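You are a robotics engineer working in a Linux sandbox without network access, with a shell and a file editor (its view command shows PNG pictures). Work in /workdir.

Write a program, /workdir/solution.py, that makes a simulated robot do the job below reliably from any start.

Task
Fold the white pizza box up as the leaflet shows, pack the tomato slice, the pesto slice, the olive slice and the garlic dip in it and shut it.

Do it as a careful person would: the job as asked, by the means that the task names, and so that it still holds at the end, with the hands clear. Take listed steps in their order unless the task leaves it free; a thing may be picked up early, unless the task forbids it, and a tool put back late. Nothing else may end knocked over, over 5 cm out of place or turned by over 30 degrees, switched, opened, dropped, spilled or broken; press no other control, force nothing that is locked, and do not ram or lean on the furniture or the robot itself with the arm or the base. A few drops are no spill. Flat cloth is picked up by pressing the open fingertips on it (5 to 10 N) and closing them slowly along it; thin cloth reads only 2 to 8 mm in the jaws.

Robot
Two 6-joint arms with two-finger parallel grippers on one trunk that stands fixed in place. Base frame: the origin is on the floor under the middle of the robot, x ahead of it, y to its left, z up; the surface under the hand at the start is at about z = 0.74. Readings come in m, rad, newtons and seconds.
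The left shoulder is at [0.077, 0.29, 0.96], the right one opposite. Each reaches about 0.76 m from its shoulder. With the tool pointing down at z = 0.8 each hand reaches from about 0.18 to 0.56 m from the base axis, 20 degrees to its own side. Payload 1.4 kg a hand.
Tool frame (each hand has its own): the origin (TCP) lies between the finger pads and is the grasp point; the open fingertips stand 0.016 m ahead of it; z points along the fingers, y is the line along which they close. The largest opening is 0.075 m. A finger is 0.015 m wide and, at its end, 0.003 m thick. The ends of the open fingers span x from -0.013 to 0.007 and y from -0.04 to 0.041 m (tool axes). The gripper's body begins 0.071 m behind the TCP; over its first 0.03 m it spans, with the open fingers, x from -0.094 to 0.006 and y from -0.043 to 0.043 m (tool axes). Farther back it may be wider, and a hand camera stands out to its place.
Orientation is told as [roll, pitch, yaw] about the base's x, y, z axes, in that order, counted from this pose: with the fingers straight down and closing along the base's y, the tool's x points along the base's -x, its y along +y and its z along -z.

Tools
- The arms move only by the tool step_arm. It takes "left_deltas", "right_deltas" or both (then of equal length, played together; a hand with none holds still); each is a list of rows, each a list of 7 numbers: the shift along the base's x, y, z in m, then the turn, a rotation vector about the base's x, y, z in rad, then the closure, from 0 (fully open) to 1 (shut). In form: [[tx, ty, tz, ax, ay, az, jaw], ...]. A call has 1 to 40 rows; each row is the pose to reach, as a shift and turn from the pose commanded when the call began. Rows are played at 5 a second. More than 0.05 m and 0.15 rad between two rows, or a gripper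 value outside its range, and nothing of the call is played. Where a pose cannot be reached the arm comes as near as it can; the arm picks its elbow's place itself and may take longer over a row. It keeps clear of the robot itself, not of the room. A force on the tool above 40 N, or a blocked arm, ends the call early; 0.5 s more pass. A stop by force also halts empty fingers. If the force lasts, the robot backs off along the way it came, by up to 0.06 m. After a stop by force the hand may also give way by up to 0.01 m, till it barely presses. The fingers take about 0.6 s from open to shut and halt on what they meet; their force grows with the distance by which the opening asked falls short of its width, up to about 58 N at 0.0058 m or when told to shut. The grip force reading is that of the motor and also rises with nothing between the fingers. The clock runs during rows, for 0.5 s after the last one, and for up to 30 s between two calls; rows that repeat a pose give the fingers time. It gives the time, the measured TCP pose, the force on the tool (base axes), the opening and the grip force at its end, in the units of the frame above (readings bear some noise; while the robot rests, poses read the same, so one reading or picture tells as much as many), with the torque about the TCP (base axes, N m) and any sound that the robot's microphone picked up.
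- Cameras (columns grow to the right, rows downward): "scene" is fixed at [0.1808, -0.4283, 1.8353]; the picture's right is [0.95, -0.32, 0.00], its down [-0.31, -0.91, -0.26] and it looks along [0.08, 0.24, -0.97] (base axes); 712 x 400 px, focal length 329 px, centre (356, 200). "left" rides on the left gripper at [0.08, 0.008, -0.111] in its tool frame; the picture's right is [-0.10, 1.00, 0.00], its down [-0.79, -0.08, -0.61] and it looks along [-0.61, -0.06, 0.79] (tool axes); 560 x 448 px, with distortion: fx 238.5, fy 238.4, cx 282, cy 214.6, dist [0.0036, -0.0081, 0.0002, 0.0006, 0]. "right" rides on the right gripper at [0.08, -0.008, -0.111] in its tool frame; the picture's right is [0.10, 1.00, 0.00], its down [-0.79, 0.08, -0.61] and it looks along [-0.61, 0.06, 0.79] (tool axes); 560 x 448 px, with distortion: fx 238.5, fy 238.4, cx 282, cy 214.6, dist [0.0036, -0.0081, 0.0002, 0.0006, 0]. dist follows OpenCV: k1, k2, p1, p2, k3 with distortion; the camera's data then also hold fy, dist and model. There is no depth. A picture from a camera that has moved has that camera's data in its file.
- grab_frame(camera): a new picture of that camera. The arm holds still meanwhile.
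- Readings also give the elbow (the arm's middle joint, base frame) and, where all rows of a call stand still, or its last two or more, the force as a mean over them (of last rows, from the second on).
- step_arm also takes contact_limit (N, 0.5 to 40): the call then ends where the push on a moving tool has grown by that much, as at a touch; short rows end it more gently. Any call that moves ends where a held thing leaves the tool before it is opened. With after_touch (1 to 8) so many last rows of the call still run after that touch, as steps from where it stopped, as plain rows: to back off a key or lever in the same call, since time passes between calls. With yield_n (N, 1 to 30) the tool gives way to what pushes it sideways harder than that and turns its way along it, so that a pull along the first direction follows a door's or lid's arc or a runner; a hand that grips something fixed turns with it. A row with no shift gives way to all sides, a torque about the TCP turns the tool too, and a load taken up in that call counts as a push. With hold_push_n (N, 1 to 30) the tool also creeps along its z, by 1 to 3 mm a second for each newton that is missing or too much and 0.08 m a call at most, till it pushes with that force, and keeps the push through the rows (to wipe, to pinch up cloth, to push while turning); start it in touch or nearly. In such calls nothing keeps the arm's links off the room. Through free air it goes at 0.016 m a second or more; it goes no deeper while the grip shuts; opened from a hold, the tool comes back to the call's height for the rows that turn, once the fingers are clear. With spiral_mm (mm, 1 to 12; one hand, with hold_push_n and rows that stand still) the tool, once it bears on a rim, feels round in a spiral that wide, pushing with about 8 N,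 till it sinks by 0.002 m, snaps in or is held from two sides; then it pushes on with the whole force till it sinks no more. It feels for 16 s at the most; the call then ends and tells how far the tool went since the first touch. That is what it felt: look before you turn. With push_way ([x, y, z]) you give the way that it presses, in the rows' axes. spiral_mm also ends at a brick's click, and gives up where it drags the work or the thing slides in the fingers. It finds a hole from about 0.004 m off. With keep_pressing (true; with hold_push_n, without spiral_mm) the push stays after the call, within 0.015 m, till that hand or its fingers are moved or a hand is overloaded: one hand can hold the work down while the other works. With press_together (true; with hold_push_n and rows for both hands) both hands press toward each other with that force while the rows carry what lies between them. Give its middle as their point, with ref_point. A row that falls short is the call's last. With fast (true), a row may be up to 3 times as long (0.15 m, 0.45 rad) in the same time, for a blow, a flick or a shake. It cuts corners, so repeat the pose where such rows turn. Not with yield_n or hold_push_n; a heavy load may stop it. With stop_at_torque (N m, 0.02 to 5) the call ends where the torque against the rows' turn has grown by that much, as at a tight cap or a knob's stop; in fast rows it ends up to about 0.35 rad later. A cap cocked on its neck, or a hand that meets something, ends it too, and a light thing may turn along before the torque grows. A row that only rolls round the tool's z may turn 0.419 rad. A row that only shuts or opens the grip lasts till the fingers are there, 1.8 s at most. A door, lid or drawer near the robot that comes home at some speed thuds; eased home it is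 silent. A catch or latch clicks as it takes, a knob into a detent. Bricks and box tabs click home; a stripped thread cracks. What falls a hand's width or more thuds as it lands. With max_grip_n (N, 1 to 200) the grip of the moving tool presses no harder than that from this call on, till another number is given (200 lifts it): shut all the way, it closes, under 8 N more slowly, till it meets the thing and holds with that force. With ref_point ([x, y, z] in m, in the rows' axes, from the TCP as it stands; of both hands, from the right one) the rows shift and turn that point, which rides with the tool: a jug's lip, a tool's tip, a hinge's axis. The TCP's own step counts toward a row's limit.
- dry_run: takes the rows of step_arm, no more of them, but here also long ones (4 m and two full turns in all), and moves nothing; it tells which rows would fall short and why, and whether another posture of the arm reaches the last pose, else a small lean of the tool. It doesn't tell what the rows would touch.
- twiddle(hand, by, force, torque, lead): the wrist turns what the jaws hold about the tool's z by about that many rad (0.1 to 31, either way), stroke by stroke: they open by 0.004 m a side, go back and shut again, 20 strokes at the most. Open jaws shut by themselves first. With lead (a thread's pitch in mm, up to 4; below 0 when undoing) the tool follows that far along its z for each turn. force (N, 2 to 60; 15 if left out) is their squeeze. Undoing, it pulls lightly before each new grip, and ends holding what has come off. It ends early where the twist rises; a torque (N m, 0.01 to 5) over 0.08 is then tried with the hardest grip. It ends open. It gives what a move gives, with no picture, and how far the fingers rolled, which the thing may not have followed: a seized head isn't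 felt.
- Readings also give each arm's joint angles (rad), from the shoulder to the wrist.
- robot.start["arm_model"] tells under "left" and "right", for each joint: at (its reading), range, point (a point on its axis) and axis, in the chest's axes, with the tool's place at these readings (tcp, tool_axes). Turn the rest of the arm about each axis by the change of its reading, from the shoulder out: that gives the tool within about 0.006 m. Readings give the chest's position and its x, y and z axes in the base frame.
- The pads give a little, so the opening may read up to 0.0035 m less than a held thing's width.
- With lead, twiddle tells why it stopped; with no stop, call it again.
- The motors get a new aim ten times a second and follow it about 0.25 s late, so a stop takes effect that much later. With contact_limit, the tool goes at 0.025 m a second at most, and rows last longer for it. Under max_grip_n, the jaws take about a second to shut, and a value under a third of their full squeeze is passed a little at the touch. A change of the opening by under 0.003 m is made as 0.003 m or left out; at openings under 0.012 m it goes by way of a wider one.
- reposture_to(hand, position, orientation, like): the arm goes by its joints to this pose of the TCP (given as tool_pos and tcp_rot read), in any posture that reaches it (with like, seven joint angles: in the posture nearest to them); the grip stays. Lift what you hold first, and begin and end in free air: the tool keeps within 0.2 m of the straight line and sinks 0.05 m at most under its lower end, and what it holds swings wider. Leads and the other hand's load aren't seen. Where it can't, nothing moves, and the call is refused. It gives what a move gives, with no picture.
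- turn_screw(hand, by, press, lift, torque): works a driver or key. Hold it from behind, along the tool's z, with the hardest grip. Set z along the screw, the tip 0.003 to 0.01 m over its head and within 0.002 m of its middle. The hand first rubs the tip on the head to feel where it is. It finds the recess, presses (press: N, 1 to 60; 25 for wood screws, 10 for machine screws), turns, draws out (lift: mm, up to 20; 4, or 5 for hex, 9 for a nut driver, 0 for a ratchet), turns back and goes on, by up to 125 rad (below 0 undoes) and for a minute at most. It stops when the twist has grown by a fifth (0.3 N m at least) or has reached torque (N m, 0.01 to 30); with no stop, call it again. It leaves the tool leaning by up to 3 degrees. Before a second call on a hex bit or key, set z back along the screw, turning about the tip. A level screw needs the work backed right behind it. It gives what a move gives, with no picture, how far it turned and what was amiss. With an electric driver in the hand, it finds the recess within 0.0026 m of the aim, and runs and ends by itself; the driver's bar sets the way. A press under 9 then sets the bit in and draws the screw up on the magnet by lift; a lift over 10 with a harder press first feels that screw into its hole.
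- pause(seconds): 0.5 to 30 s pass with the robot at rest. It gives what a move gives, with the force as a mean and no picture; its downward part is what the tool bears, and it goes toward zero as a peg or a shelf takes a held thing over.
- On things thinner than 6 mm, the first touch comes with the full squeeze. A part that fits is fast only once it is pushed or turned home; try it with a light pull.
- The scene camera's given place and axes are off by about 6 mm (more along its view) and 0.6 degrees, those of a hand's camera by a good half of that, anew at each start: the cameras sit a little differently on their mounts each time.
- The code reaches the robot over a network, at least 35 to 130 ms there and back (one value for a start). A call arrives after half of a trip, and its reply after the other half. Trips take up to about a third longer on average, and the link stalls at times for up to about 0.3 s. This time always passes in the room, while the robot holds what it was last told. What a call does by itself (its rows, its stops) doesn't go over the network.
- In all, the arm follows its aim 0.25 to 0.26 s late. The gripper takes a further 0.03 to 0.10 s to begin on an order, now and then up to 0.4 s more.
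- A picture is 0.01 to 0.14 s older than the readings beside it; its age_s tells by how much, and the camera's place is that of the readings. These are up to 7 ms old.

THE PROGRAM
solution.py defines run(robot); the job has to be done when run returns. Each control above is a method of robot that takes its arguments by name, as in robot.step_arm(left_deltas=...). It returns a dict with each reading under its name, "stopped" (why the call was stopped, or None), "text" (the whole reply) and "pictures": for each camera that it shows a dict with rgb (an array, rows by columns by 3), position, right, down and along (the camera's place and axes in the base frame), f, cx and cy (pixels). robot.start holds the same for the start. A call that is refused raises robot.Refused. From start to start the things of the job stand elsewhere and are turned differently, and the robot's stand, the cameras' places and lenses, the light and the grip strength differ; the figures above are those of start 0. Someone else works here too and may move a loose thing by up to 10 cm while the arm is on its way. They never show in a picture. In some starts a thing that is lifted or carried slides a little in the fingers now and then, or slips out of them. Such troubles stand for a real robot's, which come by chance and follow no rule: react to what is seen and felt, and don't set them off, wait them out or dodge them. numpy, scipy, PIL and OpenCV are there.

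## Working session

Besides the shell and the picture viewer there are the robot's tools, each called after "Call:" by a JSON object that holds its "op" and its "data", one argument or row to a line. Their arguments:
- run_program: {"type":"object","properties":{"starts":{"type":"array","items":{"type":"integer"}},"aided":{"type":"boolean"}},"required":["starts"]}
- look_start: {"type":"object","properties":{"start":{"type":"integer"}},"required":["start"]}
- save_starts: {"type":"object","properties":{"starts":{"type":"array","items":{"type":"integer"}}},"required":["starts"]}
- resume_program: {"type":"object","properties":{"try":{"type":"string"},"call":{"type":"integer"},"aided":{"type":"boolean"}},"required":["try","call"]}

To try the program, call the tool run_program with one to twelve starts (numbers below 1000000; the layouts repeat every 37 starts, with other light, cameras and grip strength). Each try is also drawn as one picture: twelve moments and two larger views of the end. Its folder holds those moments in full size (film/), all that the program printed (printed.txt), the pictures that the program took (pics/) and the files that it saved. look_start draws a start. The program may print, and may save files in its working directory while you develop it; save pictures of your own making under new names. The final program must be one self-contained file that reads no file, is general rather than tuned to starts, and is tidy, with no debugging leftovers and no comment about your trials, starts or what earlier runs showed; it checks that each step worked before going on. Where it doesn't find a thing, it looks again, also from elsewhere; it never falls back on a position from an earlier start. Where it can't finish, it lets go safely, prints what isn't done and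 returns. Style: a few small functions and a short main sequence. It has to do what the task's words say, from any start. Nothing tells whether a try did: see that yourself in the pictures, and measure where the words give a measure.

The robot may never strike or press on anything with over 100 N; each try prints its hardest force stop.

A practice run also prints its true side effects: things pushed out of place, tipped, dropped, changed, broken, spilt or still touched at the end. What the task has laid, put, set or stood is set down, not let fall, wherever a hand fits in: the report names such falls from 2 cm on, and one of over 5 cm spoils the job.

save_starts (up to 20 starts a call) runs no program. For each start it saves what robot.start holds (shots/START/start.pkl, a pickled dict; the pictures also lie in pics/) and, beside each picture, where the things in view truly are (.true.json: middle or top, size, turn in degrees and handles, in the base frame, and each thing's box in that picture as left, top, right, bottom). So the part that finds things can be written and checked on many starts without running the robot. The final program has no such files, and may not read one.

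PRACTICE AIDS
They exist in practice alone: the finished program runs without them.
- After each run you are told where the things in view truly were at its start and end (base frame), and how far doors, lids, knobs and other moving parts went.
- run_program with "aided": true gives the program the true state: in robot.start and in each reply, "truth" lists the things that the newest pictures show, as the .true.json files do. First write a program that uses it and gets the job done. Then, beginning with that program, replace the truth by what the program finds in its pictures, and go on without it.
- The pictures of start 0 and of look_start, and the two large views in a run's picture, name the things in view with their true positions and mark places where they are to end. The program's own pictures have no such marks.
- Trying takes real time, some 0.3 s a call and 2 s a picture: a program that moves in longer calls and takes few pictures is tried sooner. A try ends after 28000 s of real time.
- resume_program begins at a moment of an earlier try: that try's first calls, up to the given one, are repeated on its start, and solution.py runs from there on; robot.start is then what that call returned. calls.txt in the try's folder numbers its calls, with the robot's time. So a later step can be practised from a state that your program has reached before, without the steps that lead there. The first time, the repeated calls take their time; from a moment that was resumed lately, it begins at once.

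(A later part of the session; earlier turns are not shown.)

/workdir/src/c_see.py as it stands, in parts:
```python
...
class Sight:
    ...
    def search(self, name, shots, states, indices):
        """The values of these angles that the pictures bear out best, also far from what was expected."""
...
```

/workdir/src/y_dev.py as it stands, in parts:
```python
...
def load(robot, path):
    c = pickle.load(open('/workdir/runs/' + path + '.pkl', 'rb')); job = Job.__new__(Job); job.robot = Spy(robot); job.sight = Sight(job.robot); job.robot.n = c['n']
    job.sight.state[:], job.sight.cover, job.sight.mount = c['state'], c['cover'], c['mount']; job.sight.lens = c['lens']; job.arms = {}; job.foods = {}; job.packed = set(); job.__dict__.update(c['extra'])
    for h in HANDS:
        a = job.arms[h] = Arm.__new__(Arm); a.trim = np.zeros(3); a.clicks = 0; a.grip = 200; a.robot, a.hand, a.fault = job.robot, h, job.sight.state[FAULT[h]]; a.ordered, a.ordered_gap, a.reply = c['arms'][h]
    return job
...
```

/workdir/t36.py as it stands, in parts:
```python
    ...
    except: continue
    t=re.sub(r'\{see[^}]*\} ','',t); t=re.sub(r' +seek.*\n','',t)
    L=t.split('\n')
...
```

```bash
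cd /workdir && python3 - <<'E'
import glob,json,re
import numpy as np
for run in ('089_start91','089_start130','087_start93','087_start92','087_start77','087_start91','081_start53','079_start47'):
    fs=sorted(glob.glob(f'runs/{run}/pics/*_left.json'),key=lambda f:int(re.search(r'(\d+)_left',f).group(1)))
    out=[]
    for f in fs:
        j=json.load(open(f)); p=np.array(j['position'])*1000; R=np.array([j['right'],j['down'],j['along']]).T
        Rm=np.array([[-0.10,1,0],[-0.79,-0.08,-0.61],[-0.61,-0.06,0.79]]).T; rot=R@np.linalg.inv(Rm); tcp=p-rot@(80,8,-111)
        if tcp[2]<800 and tcp[2]>765: out.append('%s:%d,%d'%(re.search(r'(\d+)_left',f).group(1),tcp[0],tcp[1]))
    print(run,' '.join(out))
E
for r in 089_start91 087_start93 087_start92; do grep -E "^(tom|pes|oli|gar|down)" runs/$r/printed.txt | sed -E 's/\{see[^}]*\} //g; s/ err \[[^]]*\]//g' | cut -c1-170 | head -12; echo; done
```

```text
089_start91 057:440,124 072:246,37 087:359,37 594:398,254 613:557,255 625:549,198 630:586,180 648:298,266 660:325,258 676:475,277
089_start130 053:397,160 067:438,280 082:643,138 085:643,138 493:318,257 505:338,195 521:546,256 538:397,256 554:454,355 585:453,353 598:415,96
087_start93 048:672,199 063:441,278 078:430,289 091:399,159 532:396,255 549:553,253 577:412,325 592:317,281
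087_start92 054:263,135 068:290,61 081:309,73 096:353,252 110:491,-1 569:390,266 584:552,261 600:475,260 615:313,282
087_start77 048:503,232 062:353,326 075:621,241 171:327,265 183:430,157 636:554,258 651:399,259 667:476,261 683:315,286
087_start91 061:520,181 073:511,188 086:247,34 101:358,35 537:397,255 553:558,254 568:297,264 579:323,254 595:476,275
081_start53 054:416,130 069:437,170 084:552,86 557:658,249 575:478,260 591:337,225 609:549,281
079_start47 062:340,155 077:439,46 092:528,203 105:261,-83 662:570,248 678:416,247 697:338,250 707:338,114 725:490,263
oli 0.26 moved [0.4 1.3] oli 0.21 moved [-1.   0.7] (15, 0, 0) gap 43.5/2.8
down 43.5/3.5 tom 0.26 moved [ 1.8 -1.2] tom 0.27 moved [0.1 0.1] (0, 15, 0) gap 43.1/3.5
down 43.1/3.2 gar 0.24 moved [ 0.7 -4.7] gar 0.22 moved [-0.8 -0.1] (15, 0, 0) gap 50.3/10.2
down 50.4/5.8 == clear_table call 74 t 187
gar 0.24 moved [-1.8  0.9] gar 0.22 moved [-0.1  0.3] (30, 0, 0) gap 50.3/7.2
down 50.3/6.9   in box 0.33 pull [-1.   0.6] true [ -1 -71  14 -22   0]
tom 0.23 moved [-0.5  3.1] tom 0.20 moved [-0.5  1.4] (30, 0, 0) gap 43.7/3.3
tom 0.23 moved [0.4 0.1] tom 0.04 moved [ 43.3 -35.7] tom 0.24 moved [-0.7  0.3] tom 0.26 moved [-0.1  0.9] (30, 0, 0) gap 41.0/6.0
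down 41.0/6.3   in box 0.27 pull [-1.3 -1.6] true [ 54 -25  12   0   0]
pes 0.30 moved [0.5 1.2] pes 0.29 moved [-0.3  0.2] (0, 0, 0) gap 42.8/3.8
down 42.8/3.6 pes 0.29 moved [0.2 1.6] pes 0.28 moved [-0.2  0.9] (30, 0, 0) gap 41.9/5.2
down 41.9/4.5   in box 0.29 pull [-0.2 -0.9] true [-55 -27  12   0   0]

oli 0.27 moved [-3.3 -2.5] oli 0.24 moved [2.9 1.3] (42, -15, 0) gap 43.3/2.8
down 43.1/2.6 pes 0.25 moved [ 1.  -1.5] pes 0.25 moved [-0.4 -0.3] (15, 0, 0) gap 42.9/4.0
pes 0.27 moved [0.5 0.3] pes 0.27 moved [ 1.3 -1.3] (15, 0, 0) gap 43.3/3.8
down 43.3/3.3 gar 0.26 moved [-0.9 -1.7] gar 0.23 moved [-0.7 -1.8] (15, 0, 0) gap 49.9/7.4
down 49.9/6.5 == clear_table call 78 t 173
gar 0.24 moved [-2.2  2. ] gar 0.24 moved [0.3 1. ] (30, 0, 0) gap 50.4/6.5
down 50.4/6.7   in box 0.32 pull [-1.1  1.1] true [  1 -70  14  47   0]
tom 0.24 moved [ 2.  -0.1] tom 0.23 moved [-0.3 -0.8] (30, 0, 0) gap 43.6/2.8
down 43.6/2.5   in box 0.26 pull [-6.7  1.3] true [ 62 -28  12   0   0]
pes 0.23 moved [-2.   0.2] pes 0.14 moved [-0.3  0.1] (30, 0, 0) gap 41.8/3.7
down 41.8/4.7   in box 0.29 pull [-1.9  2.2] true [-53 -29  12   1   0]
oli 0.28 moved [1.7 1.2] oli 0.28 moved [0.3 0.1] (30, -24, 0) gap 41.8/4.9

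pes 0.28 moved [ 0.5 -0.6] pes 0.29 moved [-0.3 -0.5] (-15, 15, 0) gap 43.0/3.2
down 43.0/3.3 tom 0.29 moved [ 1.  -1.3] tom 0.29 moved [-0.4 -0.3] (0, 0, 0) gap 41.8/4.7
tom 0.28 moved [-0.1 -0.4] tom 0.28 moved [-0.1 -0.5] (0, 0, 0) gap 42.6/3.9
down 42.6/3.7 oli 0.28 moved [-2.3  0.1] oli 0.27 moved [-0.8 -0.1] (15, 0, 0) gap 40.7/5.7
down 40.7/6.2 gar 0.23 moved [-0.6  0.4] gar 0.24 moved [1.5 1.5] (15, 0, 0) gap 50.4/6.9
down 50.4/6.7 == clear_table call 95 t 223
gar 0.25 moved [-4.4  6.7] gar 0.24 moved [-0.3  1. ] (30, 0, 0) gap 50.4/7.2
down 50.4/6.8   in box 0.34 pull [ 0.6 -2.1] true [ -1 -68  14 -75   0]
tom 0.28 moved [-1.6  2.7] tom 0.27 moved [-0.3  0.6] (30, 0, 0) gap 42.8/3.6
down 42.8/3.2   in box 0.28 pull [-1.3 -2.9] true [ 55 -24  12   1   0]
pes 0.29 moved [-0.3  2.3] pes 0.28 moved [-0.   0.2] (30, 0, 0) gap 43.3/3.3
down 43.3/3.5   in box 0.32 pull [ 0.4 -1.4] true [-55 -25  12   1   0]
```

```bash
cd /workdir && sed -n '/^def roll_aim/,/^def raise_lid/p' src/g_two.py; for s in 113 122 89 126 112 117; do echo start $s; grep -E "^==|clicks" runs/089_start$s/printed.txt | grep -v ======= | sed -E 's/\{see[^}]*\} //g' | cut -c1-140 | grep -B1 -A1 clicks; n=$(grep -o "\[! [0-9]*  heard: click" runs/089_start$s/printed.txt | head -1 | grep -o "[0-9]*"); sed -n "$((n-6)),$((n+3))p" runs/089_start$s/calls.txt | awk '{printf "%s:%s ",$1,$2}'; echo; done; ls runs/089_start122/ck*
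```

```text
def roll_aim(job, x, tilt, wall, top, inner, radius, lean, push, spare):
    """The inner fingertip pushes on the inner wall; the outer one stands off the front wall by spare."""
    origin, frame = job.panel("inner wall", dict(zip(ROLL, (wall, top, inner))))
    point, forward = origin + frame @ (x, 156.5 + radius, -CARD / 2 - 1.5), job.way(0, 1)
    gap = np.clip(((job.at(0, 98 + 53 * cos(wall) + spare) - point) @ forward - 1.5) / cos(lean), 0, OPEN)
    force = push * frame[:, 2]
    if spare <= 0 and wall > 89:
        force = force * Z - 3 * forward
    return Aim(point, turn(forward, tilt) @ facing(job.yaw, lean * forward), gap, (-3, -gap / 2 - 1.5, TIP), force)


def roll_over(job):
    """Lifts the front wall by its free end and rolls that over the ears."""
    arm, (wall, top, inner) = job.arms["left"], map(job.sight.angle, ROLL)
    keys = [(-55, 20, 90, 25, 75, 37, 22, 7, 2), (-58, 23, 90, 30, 115, 36, 6, 7, 0), (-58, 23, 90, 55, 120, 34, 0, 0, -1)]
    if wall + top + inner < 60:
        keys = [(0, 0, wall + 8, top, inner + 5, 42, 43, 2, -30), (-20, 3, 45, top + 8, inner + 12, 38, 40, 4, -20),
                (-45, 12, 90, 20, inner + 30, 37, 30, 5, 10)] + keys
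        edge, rot = 96.5 + 53 * cos(wall) + 57.5 * cos(wall + top + inner), roll_aim(job, *keys[0]).rot
        job.approach("left", Aim(job.at(0, edge + 25, 75), rot))
        scoop = [Aim(job.at(0, edge + out, z), rot, 0) for out, z in ((25, 60),) * 3 + ((22, 5), (10, 4), (-3, 5))]
    else:
        keys = [(-45, 12, 90, 22, 62, 37, 36, 6, 0)] + keys
        scoop = [Aim(job.at(-45, y, z), roll_aim(job, *keys[0]).rot, OPEN, (-3, OPEN / 2 + 1.5, TIP), job.way(0, -push))
                 for y, z, push in ((158, 75, 0), (152, 22, 0), (125, 28, 4), (108, 33, 7), (100, 33, 8))]
        job.approach("left", scoop[0])
        scoop.append(roll_aim(job, *keys[0])._replace(push=job.way(0, -6, -5)))
    rolling = [roll_aim(job, *key) for a, b in zip(keys, keys[1:]) for key in np.linspace(a, b, 7)[1:]]
    if not (arm.move(scoop, speed=100) and arm.move(rolling, speed=70, grip=25)):
        raise Failed("the left hand is held up")


def press_tabs(job):
    """The fingers draw the inner wall over the slots; then the gripper's heel presses on it till both tabs click home."""
    arm = job.arms["left"]

    def heel(push, gap, height=0):
        aims = [Aim(job.at(55, 92.5, 58 + height), facing(job.yaw, job.way(lean, 0)), gap, HEEL, -push * Z) for lean in range(26, 18, -1)]
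        return max(aims, key=lambda aim: min(arm.margin([aim._replace(push=-29 * Z), aim._replace(push=0 * Z)]), 0.03))

    for _ in range(10):
        arm.move([heel(0, 0, 4), heel(0, 0, 12)], speed=20, wait=0.6, grip=58)
        note(job, 'lift', *ROLL, hand='left', end=' ')
        for push, grip in ((8, 25), (28, 25), (28, 10), (28, 4), (31, 4)) * int(arm.gap < 10.5):
            if not arm.clicks:
                arm.move([heel(push, 0)], speed=40, wait=1, grip=grip)
        if arm.clicks:
            arm.move([heel(28, 11)], wait=1.6)
        if arm.clicks or arm.gap > 45:
            break
        wider = arm.gap + 5
        arm.move([heel(0, wider, 12)] * 2 + [heel(0, wider, 3)], speed=60, wait=0.2)
    note(job, f'clicks {arm.clicks}', *ROLL, hand='left')
    gap, away = (25, job.at(-55, 92, 75)) if arm.clicks else (60, job.at(-55, 77, 100))
    arm.move([heel(10 * bool(arm.clicks), arm.gap + 2)] + [heel(0, gap, 5)] * 3 + [Aim(away, facing(job.yaw), gap)], speed=100)


def roll_front(job):
    """The right hand holds the floor down, the left one rolls the front wall over and locks it."""
    if sum(map(job.sight.angle, ROLL)) > 250:
        return
    job.rest("left")
    leave = hold(job, "right", -40, press=24)
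    job.arms["left"].clicks = 0
    try:
        roll_over(job)
        press_tabs(job)
    except Failed:
        job.let_go("left")
    job.arms["right"].move(leave)
    locked = job.arms["left"].clicks > 0
    for name, angle in zip(ROLL, (90, 88, 92) if locked else (55, 28, 72)):
        job.sight.expect(name, angle, 2 if locked else 10)
    job.rest("left")
    job.sight.loosen(4, 2)
    job.look("right", ROLL)
    note(job, f'-> {[round(job.sight.angle(name)) for name in ROLL]}', *ROLL)
    if sum(map(job.sight.angle, ROLL)) < 250:
        raise Failed("the front wall's tabs do not lock")


def raise_lid(job):
start 113
== fold_front_earnear call 337 t 868
[! 359  heard: click, click] clicks 2 | 90 79 100 g11/0 F1,0,0 box402,-91,1 
== roll_front call 367 t 944
353:907.1 354:909.0 355:911.0 356:913.2 357:915.4 358:917.1 359:918.9 360:922.6 361:924.8 362:926.3 
start 122
== fold_front_earnear call 325 t 833
[! 338  heard: click, click] clicks 2 | 90 79 100 g12/0 F3,-2,2 box398,-92,3 
== roll_front call 347 t 888
332:848.7 333:851.0 334:858.9 335:861.5 336:863.6 337:865.8 338:867.6 339:871.2 340:873.4 341:874.8 
start 89
330:839.8 331:848.0 332:850.7 333:852.9 334:855.1 335:856.9 336:858.7 337:861.3 338:863.4 339:864.9 
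start 126
310:792.9 311:800.8 312:803.5 313:805.7 314:807.9 315:809.8 316:811.6 317:813.8 318:815.6 319:817.0 
start 112
== fold_front_earnear call 248 t 690
[! 262  heard: click, click] clicks 2 | 90 89 91 g10/0 F4,0,25 box378,-99,1 
== roll_front call 270 t 751
256:708.1 257:715.8 258:718.4 259:720.6 260:722.9 261:724.8 262:726.6 263:729.5 264:731.8 265:733.3 
start 117
== fold_front_earnear call 280 t 739
[! 294  heard: click, click] clicks 2 | 90 89 91 g10/0 F2,1,25 box383,-86,3 
== roll_front call 302 t 794
288:756.9 289:764.7 290:767.3 291:769.5 292:771.6 293:773.4 294:775.2 295:778.0 296:780.2 297:781.6 
runs/089_start122/ck_clear_table.pkl
runs/089_start122/ck_creasefarsid.pkl
runs/089_start122/ck_creasefarwin.pkl
runs/089_start122/ck_creaseflap.pkl
runs/089_start122/ck_creasenearsi.pkl
runs/089_start122/ck_creasenearwi.pkl
runs/089_start122/ck_creasewallto.pkl
runs/089_start122/ck_fold_back_ears.pkl
runs/089_start122/ck_fold_front_earfar.pkl
runs/089_start122/ck_fold_front_earnear.pkl
runs/089_start122/ck_pack_all.pkl
runs/089_start122/ck_packgarlic.pkl
runs/089_start122/ck_packolive .pkl
runs/089_start122/ck_packpesto .pkl
runs/089_start122/ck_packtomato.pkl
runs/089_start122/ck_raise_lid.pkl
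runs/089_start122/ck_roll_front.pkl
runs/089_start122/ck_shut_lid.pkl
```

```bash
cd /workdir && for s in 113 122 89 126 112 117 118 121 125 127 91 130; do echo start $s; sed -n '/== fold_front_earnear/,/== roll_front/p' runs/089_start$s/printed.txt | sed -E 's/\{see[^}]*\} //g' | grep -v "^==" | cut -c1-260; done
```

```text
start 113
hold -0.7 [ 0.4  0.3 -0.3] lift | 91 56 123 g8/39 F2,1,-1 box403,-91,1 
lift | 90 57 122 g8/51 F-1,0,-7 box402,-91,1 
[! 359  heard: click, click] clicks 2 | 90 79 100 g11/0 F1,0,0 box402,-91,1 
-> [90, 88, 92] | 90 79 100 g75/0 F2,0,0 box402,-91,1 
start 122
hold -0.5 [ 0.2 -0.6 -0.1] lift | 90 57 122 g8/45 F-2,4,-1 box398,-93,2 
[! 338  heard: click, click] clicks 2 | 90 79 100 g12/0 F3,-2,2 box398,-92,3 
-> [90, 88, 92] | 90 78 101 g75/0 F0,-1,0 box398,-92,3 
start 89
hold 0.1 [ 1.2 -0.9 -0. ] lift | 91 56 123 g8/49 F-1,1,-4 box400,-106,2 
[! 336  heard: click, click] [! 337  left hand out of reach, approached as far as the arm can: row 1 (row 1: the arm can't take that pose from this posture; short by 0.0 m and 0.052 rad)]    seek right 9/302 -> 178/366 [ 9.9 29.9 -3.7]
-> [90, 88, 92] | 90 79 100 g75/0 F1,1,1 box409,-77,-2 
start 126
hold -0.8 [-0.3  0.7  0.2] lift | 91 57 122 g8/47 F-1,2,-5 box400,-103,1 
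[! 316  heard: click, click] [! 317  left hand out of reach, approached as far as the arm can: row 1 (row 1: the arm can't take that pose from this posture; short by 0.0 m and 0.052 rad)]    seek right 6/238 -> 128/252 [ 9.9 29.5 -3.2]
-> [89, 88, 92] | 90 80 99 g75/0 F2,2,0 box409,-74,-3 
start 112
hold -0.8 [-1.9 -0.  -0.3] lift | 91 56 123 g8/54 F2,0,2 box379,-100,1 
[! 262  heard: click, click] clicks 2 | 90 89 91 g10/0 F4,0,25 box378,-99,1 
-> [90, 88, 92] | 90 88 91 g72/0 F-2,0,0 box378,-99,1 
start 117
hold 0.1 [ 1.6 -0.3  0.1] lift | 91 57 122 g8/49 F1,0,-3 box384,-86,3 
[! 294  heard: click, click] clicks 2 | 90 89 91 g10/0 F2,1,25 box383,-86,3 
-> [89, 88, 92] | 90 88 91 g75/0 F0,-1,-1 box383,-86,3 
start 118
hold -0.7 [-0.8 -1.  -0.1] lift | 91 57 122 g8/55 F-2,2,-5 box381,-101,1 
[! 351  heard: click, click] clicks 2 | 90 89 91 g10/0 F1,3,26 box380,-101,1 
-> [90, 88, 92] | 90 88 91 g75/0 F4,2,0 box380,-101,1 
start 121
hold -0.1 [-0.1 -0.1  0.2] lift | 91 56 123 g8/54 F2,-1,-2 box386,-104,2 
[! 384  heard: click, click] clicks 2 | 90 85 96 g10/0 F1,2,22 box385,-104,2 
-> [90, 88, 92] | 90 84 95 g75/0 F-2,0,1 box385,-104,2 
start 125
hold -0.5 [ 1.6 -0.9  0.1] lift | 91 55 123 g8/42 F5,-1,1 box379,-102,1 
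[! 304  heard: click, click] clicks 2 | 90 88 92 g10/0 F2,3,26 box379,-102,1 
-> [90, 88, 92] | 90 87 92 g75/0 F1,0,0 box379,-102,1 
start 127
hold -0.0 [-0.5  1.   0.1] lift | 90 58 122 g8/38 F2,0,-1 box391,-93,1 
[! 281  heard: click, click] clicks 2 | 90 89 92 g10/0 F3,1,28 box390,-93,2 
-> [90, 88, 92] | 90 87 92 g75/0 F1,0,1 box390,-93,2 
start 91
hold 0.1 [0.5 0.8 0.3] [! 271  38 (left hand): LEFT] -> [54, 27, 60] | 50 34 58 g75/0 F-2,-2,-1 box393,-92,-1 
MISHAP the front wall's tabs do not lock | g75/0 F-2,-2,-1 box393,-92,-1 
hold 0.3 [-2.  1. -0.] [! 293  14 (left hand): LEFT] -> [52, 25, 66] | 50 34 58 g73/0 F1,0,-1 box392,-92,-1 
MISHAP the front wall's tabs do not lock | g73/0 F1,0,-1 box392,-92,-1 
hold 1.0 [0.  0.7 0.4] lift | 90 61 119 g8/22 F1,0,-7 box392,-92,-1 
lift | 90 59 120 g8/19 F-2,1,-6 box391,-92,0 
[! 326  2 (left hand): the force on the tool passed its limit at 40 N ] [! 327  heard: click, click] clicks 2 | 90 89 91 g11/0 F0,2,28 box391,-92,0 
[! 333  right hand out of reach, approached as far as the arm can: row 21 (row 21: joint 4 at its end (1 is at the shoulder); short by 0.007 m and 0.087 rad)] MISHAP the right arm falls short of its aim | g58/0 F-2,-1,-1 box391,-92,0 
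start 130
hold -1.1 [ 1.2 -0.3  0.2] lift | 90 42 117 g15/43 F10,2,10 box387,-99,0 
lift | 91 55 123 g8/44 F6,-3,-2 box387,-99,0 
[! 262  heard: click, click] clicks 2 | 90 89 91 g12/0 F2,1,26 box387,-99,0 
-> [89, 88, 92] | 90 88 91 g75/0 F-1,0,1 box387,-99,0 
```

```bash
cd /workdir && ls && wc -l src/*.py && cat src/m_main.py
```

```text
__pycache__
base.py
cal1.py
cal2.py
cal3.py
cal4.py
dev.py
e1.py
e2.py
e3.py
e4.py
e5.py
e6.py
e7.py
e8.py
e9.py
ed.py
final.py
final_v1.py
flat.py
geo0.py
kin.py
lay.py
lg.sh
mk.sh
mont.py
mount.py
ov.py
p.sh
pics
prim.py
rect.py
runs
shots
smoke.py
solution.py
src
src_old1
src_old2
st1.py
start0
t1.py
t10.py
t11.py
t12.py
t13.py
t14.py
t15.py
t16.py
t17.py
t18.py
t19.py
t2.py
t20.py
t21.py
t22.py
t23.py
t24.py
t25.py
t26.py
t27.py
t28.py
t29.py
t3.py
t30.py
t31.py
t32.py
t33.py
t34.py
t35.py
t36.py
t37.py
t38.py
t39.py
t39b.py
t4.py
t40.py
t5.py
t6.py
t7.py
t8.py
t9.py
v
x0.py
x1.py
x2.py
x20.py
x21.py
x22.py
x23.py
x3.py
x4.py
x5.py
x6.py
x7.py
x8.py
xr.py
  232 src/a_arm.py
   97 src/b_box.py
  269 src/c_see.py
  123 src/d_find.py
  207 src/e_job.py
  158 src/f_fold.py
  260 src/g_two.py
  263 src/h_food.py
   56 src/m_main.py
   59 src/y_dev.py
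 1724 total


# ---------------------------------------------------------------- the job

STATION = np.array([386.0, -92, 2])           # where both hands reach all round the box


def bring_box(job):
    """Slides the box to where the next fold is made."""
    if min(job.sight.angle("far side"), job.sight.angle("near side")) > 80:
        job.rest("left")
        shift(job, STATION)
    else:
        drag(job)


def do(job, step, *details):
    """Does a step; after a mishap it clears the hands, finds the box anew and tries again."""
    for tries_left in (3, 2, 1, 0):
        try:
            if step is not clear_table:
                bring_box(job)
            step(job, *details)
            save(job, step.__name__ + ''.join(str(d)[:7].replace(' ', '') for d in details[:1]))
            return
        except Failed as mishap:
            note(job, f'MISHAP {mishap}')
            if not tries_left:
                raise
            job.withdraw()
            job.sight.loosen(10, 3)
            job.look("left" if job.sight.angle("lid") > 20 else "right")           # a standing lid bars the right hand's way


def run(robot):
    job = Job(robot)
    try:
        find_box(job)
        calibrate(job)
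        do(job, clear_table)
        for side in ("far", "near"):
            do(job, crease, side + " side", 53.5, 153, 82)
        do(job, crease, "wall top", 57.5, 128, 11)
        for side in ("far", "near"):
            do(job, fold_front_ear, side)
        do(job, roll_front)
        do(job, fold_back_ears)
        do(job, crease, "flap", 45, 128, 78)
        for side in ("far", "near"):
            do(job, crease, side + " wing", 45, 145, 86.5)
        do(job, raise_lid)
        do(job, pack_all)
        do(job, shut_lid)
    except Failed as trouble:
        print("Not finished:", trouble)
    job.withdraw()
```

```bash
cd /workdir && cat src/g_two.py
```

```text
# ---------------------------------------------------------------- one hand holds the box, the other folds

SHUT_TIP = np.array([(x, s * y, z) for xs, y, z in (((-6, 6), 3, TIP), ((-20, 6), 7, 0)) for x in xs for s in (1, -1)])
HEEL = np.array([-93, 0, -64.7])             # the corner of the gripper's body that lies behind the fingers
ROLL = ["front wall", "wall top", "inner wall"]


def side_of(hand):
    return 1 if hand == "left" else -1


def hold(job, hand, y, z=CARD, press=20, lean=22):
    """Presses the box onto the table with the shut fingertips, leaning away from the other hand. Gives the way out."""
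    def aim(height, push, rot):
        return Aim(job.at(0, y, z + height), rot, 4, push=-push * Z)

    rot = reachable(job, hand, job.at(0, y), [facing(job.yaw, job.way(0, lean * side_of(hand)))],
                    lambda rot: [aim(0, press, rot), aim(85, 0, rot)])
    job.approach(hand, aim(85, 0, rot)._replace(gap=OPEN))
    job.arms[hand].move([aim(85, 0, rot)] * 3)
    level = land(job.arms[hand], lambda height, push: aim(height, push, rot), press)
    note(None, f'hold {level:.1f} {job.arms[hand].miss(aim(level, press, rot)) @ turn(Z, job.yaw)}', end=' ')
    return [aim(level, press / 2, rot), aim(level + 3, 0, rot), aim(80, 0, rot)]


def sweep(job, name, spot, rot, angles, force):
    """Aims that lower the shut fingertips behind a panel and push it, at a spot on it, through these angles."""
    def aim(angle, push=0, height=0):
        origin, frame = job.panel(name, {name: angle})
        normal = frame[:, 2]
        reach = ((SHUT_TIP - (0, 0, TIP)) @ rot.T @ normal).max()
        return Aim(origin + frame @ (*spot, -CARD / 2) - reach * normal + height * Z, rot, 0, push=push * normal)

    return [aim(angles[0] - 14, height=38), aim(angles[0] - 14)] + [aim(angle, force) for angle in angles]


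def fold_ear(job, hand, name, bend):
    """Sweeps an ear round its crease and holds it bent."""
    arm, spot = job.arms[hand], np.sign(PANELS[name].hinge) * (125, 137)

    def path(rot):
        return sweep(job, name, spot, rot, np.linspace(job.sight.angle(name), bend, 16), 1.5)

    rots = [facing(job.yaw - side_of(hand) * 90, job.way(x, 30 * side_of(hand))) for x in (0, 10)]
    first = path(reachable(job, hand, path(DOWN)[0].point, rots, path))[0]
    job.approach(hand, first._replace(point=first.point + 8 * Z, gap=OPEN))
    bending = path(first.rot)
    arm.move(bending[:1] * 3 + bending[1:], speed=100, wait=9)
    note(job, f'{name} miss {arm.miss(bending[-1])}', name, PANELS[name].parent, hand=hand)
    arm.move(sweep(job, name, spot, first.rot, np.linspace(85, bend, 6), 0)[::-1], speed=100)
    job.sight.expect(name, 0.6 * bend, 8)


def fold_front_ear(job, side):
    """The right hand holds a side wall upright, the left one folds its ear in."""
    wall, ear, sign = side + " side", side + " front ear", 1 if side == "far" else -1
    for _ in range(3):
        grasp = take_wall(job, wall, [-65 * sign], [30 * sign])
        job.sight.expect(wall, 90, 2)
        fold_ear(job, "left", ear, 146)
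        job.rest("left")
        let_wall_go(job, wall, grasp)
        job.sight.expect(wall, 88, 3)
        job.sight.loosen(5, 2)
        job.look("right", [ear])
        note(job, f'-> {job.sight.angle(ear):.0f}', ear, wall)
        if job.sight.angle(ear) > 76:
            return
    raise Failed(f"the {ear} does not stay in")


def fold_back_ears(job):
    """The left hand holds the floor down, the right one folds the ears in; one that stuck out would jam the back wall."""
    names = [side + " back ear" for side in ("far", "near")]
    for bend, enough in ((149, 88.5), (154, 88), (158, 80)):
        job.rest("right")
        leave = hold(job, "left", 35)
        for name in names:
            if job.sight.angle(name) <= 88.5:
                fold_ear(job, "right", name, bend)
        job.arms["left"].move(leave)
        job.rest("left")
        job.sight.loosen(4, 2)
        job.look("right", names)
        note(job, f'-> {[round(job.sight.angle(name)) for name in names]}', *names)
        if min(map(job.sight.angle, names)) > enough:
            return
    raise Failed("the back ears do not stay in")


def roll_aim(job, x, tilt, wall, top, inner, radius, lean, push, spare):
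    """The inner fingertip pushes on the inner wall; the outer one stands off the front wall by spare."""
    origin, frame = job.panel("inner wall", dict(zip(ROLL, (wall, top, inner))))
    point, forward = origin + frame @ (x, 156.5 + radius, -CARD / 2 - 1.5), job.way(0, 1)
    gap = np.clip(((job.at(0, 98 + 53 * cos(wall) + spare) - point) @ forward - 1.5) / cos(lean), 0, OPEN)
    force = push * frame[:, 2]
    if spare <= 0 and wall > 89:
        force = force * Z - 3 * forward
    return Aim(point, turn(forward, tilt) @ facing(job.yaw, lean * forward), gap, (-3, -gap / 2 - 1.5, TIP), force)


def roll_over(job):
    """Lifts the front wall by its free end and rolls that over the ears."""
    arm, (wall, top, inner) = job.arms["left"], map(job.sight.angle, ROLL)
    keys = [(-55, 20, 90, 25, 75, 37, 22, 7, 2), (-58, 23, 90, 30, 115, 36, 6, 7, 0), (-58, 23, 90, 55, 120, 34, 0, 0, -1)]
    if wall + top + inner < 60:
        keys = [(0, 0, wall + 8, top, inner + 5, 42, 43, 2, -30), (-20, 3, 45, top + 8, inner + 12, 38, 40, 4, -20),
                (-45, 12, 90, 20, inner + 30, 37, 30, 5, 10)] + keys
        edge, rot = 96.5 + 53 * cos(wall) + 57.5 * cos(wall + top + inner), roll_aim(job, *keys[0]).rot
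        job.approach("left", Aim(job.at(0, edge + 25, 75), rot))
        scoop = [Aim(job.at(0, edge + out, z), rot, 0) for out, z in ((25, 60),) * 3 + ((22, 5), (10, 4), (-3, 5))]
    else:
        keys = [(-45, 12, 90, 22, 62, 37, 36, 6, 0)] + keys
        scoop = [Aim(job.at(-45, y, z), roll_aim(job, *keys[0]).rot, OPEN, (-3, OPEN / 2 + 1.5, TIP), job.way(0, -push))
                 for y, z, push in ((158, 75, 0), (152, 22, 0), (125, 28, 4), (108, 33, 7), (100, 33, 8))]
        job.approach("left", scoop[0])
        scoop.append(roll_aim(job, *keys[0])._replace(push=job.way(0, -6, -5)))
    rolling = [roll_aim(job, *key) for a, b in zip(keys, keys[1:]) for key in np.linspace(a, b, 7)[1:]]
    if not (arm.move(scoop, speed=100) and arm.move(rolling, speed=70, grip=25)):
        raise Failed("the left hand is held up")


def press_tabs(job):
    """The fingers draw the inner wall over the slots; then the gripper's heel presses on it till both tabs click home."""
    arm = job.arms["left"]

    def heel(push, gap, height=0):
        aims = [Aim(job.at(55, 92.5, 58 + height), facing(job.yaw, job.way(lean, 0)), gap, HEEL, -push * Z) for lean in range(26, 18, -1)]
        return max(aims, key=lambda aim: min(arm.margin([aim._replace(push=-29 * Z), aim._replace(push=0 * Z)]), 0.03))

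    for _ in range(10):
        arm.move([heel(0, 0, 4), heel(0, 0, 12)], speed=20, wait=0.6, grip=58)
        note(job, 'lift', *ROLL, hand='left', end=' ')
        for push, grip in ((8, 25), (28, 25), (28, 10), (28, 4), (31, 4)) * int(arm.gap < 10.5):
            if not arm.clicks:
                arm.move([heel(push, 0)], speed=40, wait=1, grip=grip)
        if arm.clicks:
            arm.move([heel(28, 11)], wait=1.6)
        if arm.clicks or arm.gap > 45:
            break
        wider = arm.gap + 5
        arm.move([heel(0, wider, 12)] * 2 + [heel(0, wider, 3)], speed=60, wait=0.2)
    note(job, f'clicks {arm.clicks}', *ROLL, hand='left')
    gap, away = (25, job.at(-55, 92, 75)) if arm.clicks else (60, job.at(-55, 77, 100))
    arm.move([heel(10 * bool(arm.clicks), arm.gap + 2)] + [heel(0, gap, 5)] * 3 + [Aim(away, facing(job.yaw), gap)], speed=100)


def roll_front(job):
    """The right hand holds the floor down, the left one rolls the front wall over and locks it."""
    if sum(map(job.sight.angle, ROLL)) > 250:
        return
    job.rest("left")
    leave = hold(job, "right", -40, press=24)
    job.arms["left"].clicks = 0
    try:
        roll_over(job)
        press_tabs(job)
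    except Failed:
        job.let_go("left")
    job.arms["right"].move(leave)
    locked = job.arms["left"].clicks > 0
    for name, angle in zip(ROLL, (90, 88, 92) if locked else (55, 28, 72)):
        job.sight.expect(name, angle, 2 if locked else 10)
    job.rest("left")
    job.sight.loosen(4, 2)
    job.look("right", ROLL)
    note(job, f'-> {[round(job.sight.angle(name)) for name in ROLL]}', *ROLL)
    if sum(map(job.sight.angle, ROLL)) < 250:
        raise Failed("the front wall's tabs do not lock")


def raise_lid(job):
    """Takes the lid by its flap and swings it up together with the back wall."""
    def aim(grasp, angle, gap=0, out=0):
        held, hinge, pivot = pinch_aims("flap", grasp, job.place)(2, 0, gap, 15), job.way(-1, 0), job.at(0, -96.5, CARD / 2)
        rot = turn(hinge, min(angle * 0.8, 42)) @ held.rot
        return Aim(pivot + turn(hinge, angle) @ (held.point - pivot) - out * rot[:, 2], rot, gap, (held.at[0], 0, TIP))

    arm = job.arms["right"]
    job.rest("right")
    leave = hold(job, "left", 35)
    grasp = take_wall(job, "flap", (-20, 0, 20), later=lambda grasp: [aim(grasp, 90), aim(grasp, 45, 40, 50)])
    arm.move([aim(grasp, angle) for angle in np.linspace(0, 88, 13)], speed=120, wait=1)
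    note(job, f'up {arm.miss(aim(grasp, 90))}', 'back wall', 'lid', 'flap')
    arm.move([aim(grasp, angle) for angle in np.linspace(88, 45, 6)] + [aim(grasp, 45, 40)] * 3 + [aim(grasp, 45, 40, 50)], speed=120)
    job.arms["left"].move(leave)
    for name, angle, spread in (("back wall", 25, 10), ("lid", 0, 3.9), ("flap", 80, 3.9)):
        job.sight.expect(name, angle, spread)
    job.rest("left")
    job.sight.loosen(4, 2)
    job.look("right", ["back wall", "lid"])
    note(job, f"-> {job.sight.angle('back wall'):.0f} {job.sight.angle('lid'):.0f}", 'back wall', 'lid', 'flap')
    if job.sight.angle("back wall") < 10:
        raise Failed("the lid does not stay raised")


def lid_aim(job, wall, lid, radius, lean, off, push=1.5):
    """The shut fingertips stand off the lid's outer face, with back wall and lid at these angles."""
    origin, frame = job.panel("lid", {"back wall": wall, "lid": lid})
    return Aim(origin + frame @ (0, -149.5 - radius, -off), facing(job.yaw, job.way(-15, -lean)), 0, push=push * frame[:, 2])


def swing_path(job):
    """Aims that bring the right fingers behind the lid and push it over till it is half shut."""
    wall, lid = job.sight.angle("back wall"), job.sight.angle("lid")
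    radius = 165 if lid < 20 else 125
    keys = [(wall, lid, radius, 35, 10), (90, min(lid, 45), radius, 30, 5), (90, 45, min(radius, 140), 21, 2.5)]
    return [lid_aim(job, wall, lid, out, 35, 35, 0) for out in (215, radius)] + [
        lid_aim(job, *key) for a, b in zip(keys, keys[1:]) for key in np.linspace(a, b, 9)[1:]]


def lower_lid(job, angles):
    """Pushes the lid down through these angles, a little at a time; False if it is held up."""
    arm, aims = job.arms["right"], [lid_aim(job, 90, lid, 175 - 0.8 * lid, 21, 2.5) for lid in angles]
    return all(arm.move([aim], speed=80) and arm.miss(aim)[2] < 10 for aim in aims)


def tuck_flap(job, held, pause, gap):
    """While the lid pauses, the left fingers on the front wall rise and spread to lever the flap in; False if it jams."""
    lever = held._replace(rot=turn(job.way(1, 0), 19) @ held.rot, gap=gap, at=(0, (gap - held.gap) / 2, TIP), push=-12 * Z)
    tucked = (lower_lid(job, range(53, pause + 1, 3)) and job.arms["left"].move([lever], speed=80)
              and lower_lid(job, range(pause + 3, 81, 3)))
    note(job, f'tucked {tucked} {job.arms["right"].miss(lid_aim(job, 90, 80, 111, 21, 2.5))}', 'back wall', 'lid', 'flap', 'far wing', 'near wing')
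    if not tucked:
        lower_lid(job, [45])
    job.arms["left"].move([held], speed=80)
    return tucked


def press_lid(job):
    """Presses the tucked lid home; False if the fingers find nothing to bear on."""
    arm, pushes = job.arms["right"], [lid_aim(job, 90, 90, 130, 15, 1.5, push) for push in (4, 10, 18, 5)]
    borne = all(arm.move([aim], speed=60, wait=1) and np.linalg.norm(arm.miss(aim)) < 16 for aim in pushes[:3])
    note(job, f'push {arm.miss(pushes[2])}', 'back wall', 'lid', 'flap', 'far wing', 'near wing')
    arm.move(pushes[3:], speed=60, wait=8 * borne)
    arm.move([lid_aim(job, 90, 90, 130, 15, off, 0) for off in (1.5, 40)], speed=40, wait=3)
    return borne


def shut_lid(job):
    """The left hand holds the front wall and guides the flap in, the right one brings the lid over and presses it home."""
    arm = job.arms["right"]
    job.rest("right")
    leave, swing = hold(job, "left", 90.5, 55, press=12, lean=32), swing_path(job)
    job.travel("right", swing[0])
    tucked = arm.move(swing[1:], speed=100) and any(tuck_flap(job, leave[0], *way) for way in ((65, 8), (62, 13), (59, 4)))
    if not tucked:
        arm.move(swing[::-1], speed=100)
    job.arms["left"].move(leave)
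    job.rest("left")
    shut = tucked and press_lid(job)
    for name in ("back wall", "lid"):
        job.sight.expect(name, 90 if shut else 47, 8)
    job.sight.loosen(8, 2)
    job.look("right", ["back wall", "lid"])
    note(job, f"-> {job.sight.angle('back wall'):.0f} {job.sight.angle('lid'):.0f}", 'back wall', 'lid', 'flap', 'far wing', 'near wing')
    if not shut or job.sight.angle("back wall") + job.sight.angle("lid") <= 174:
        raise Failed("the lid does not stay shut")
```

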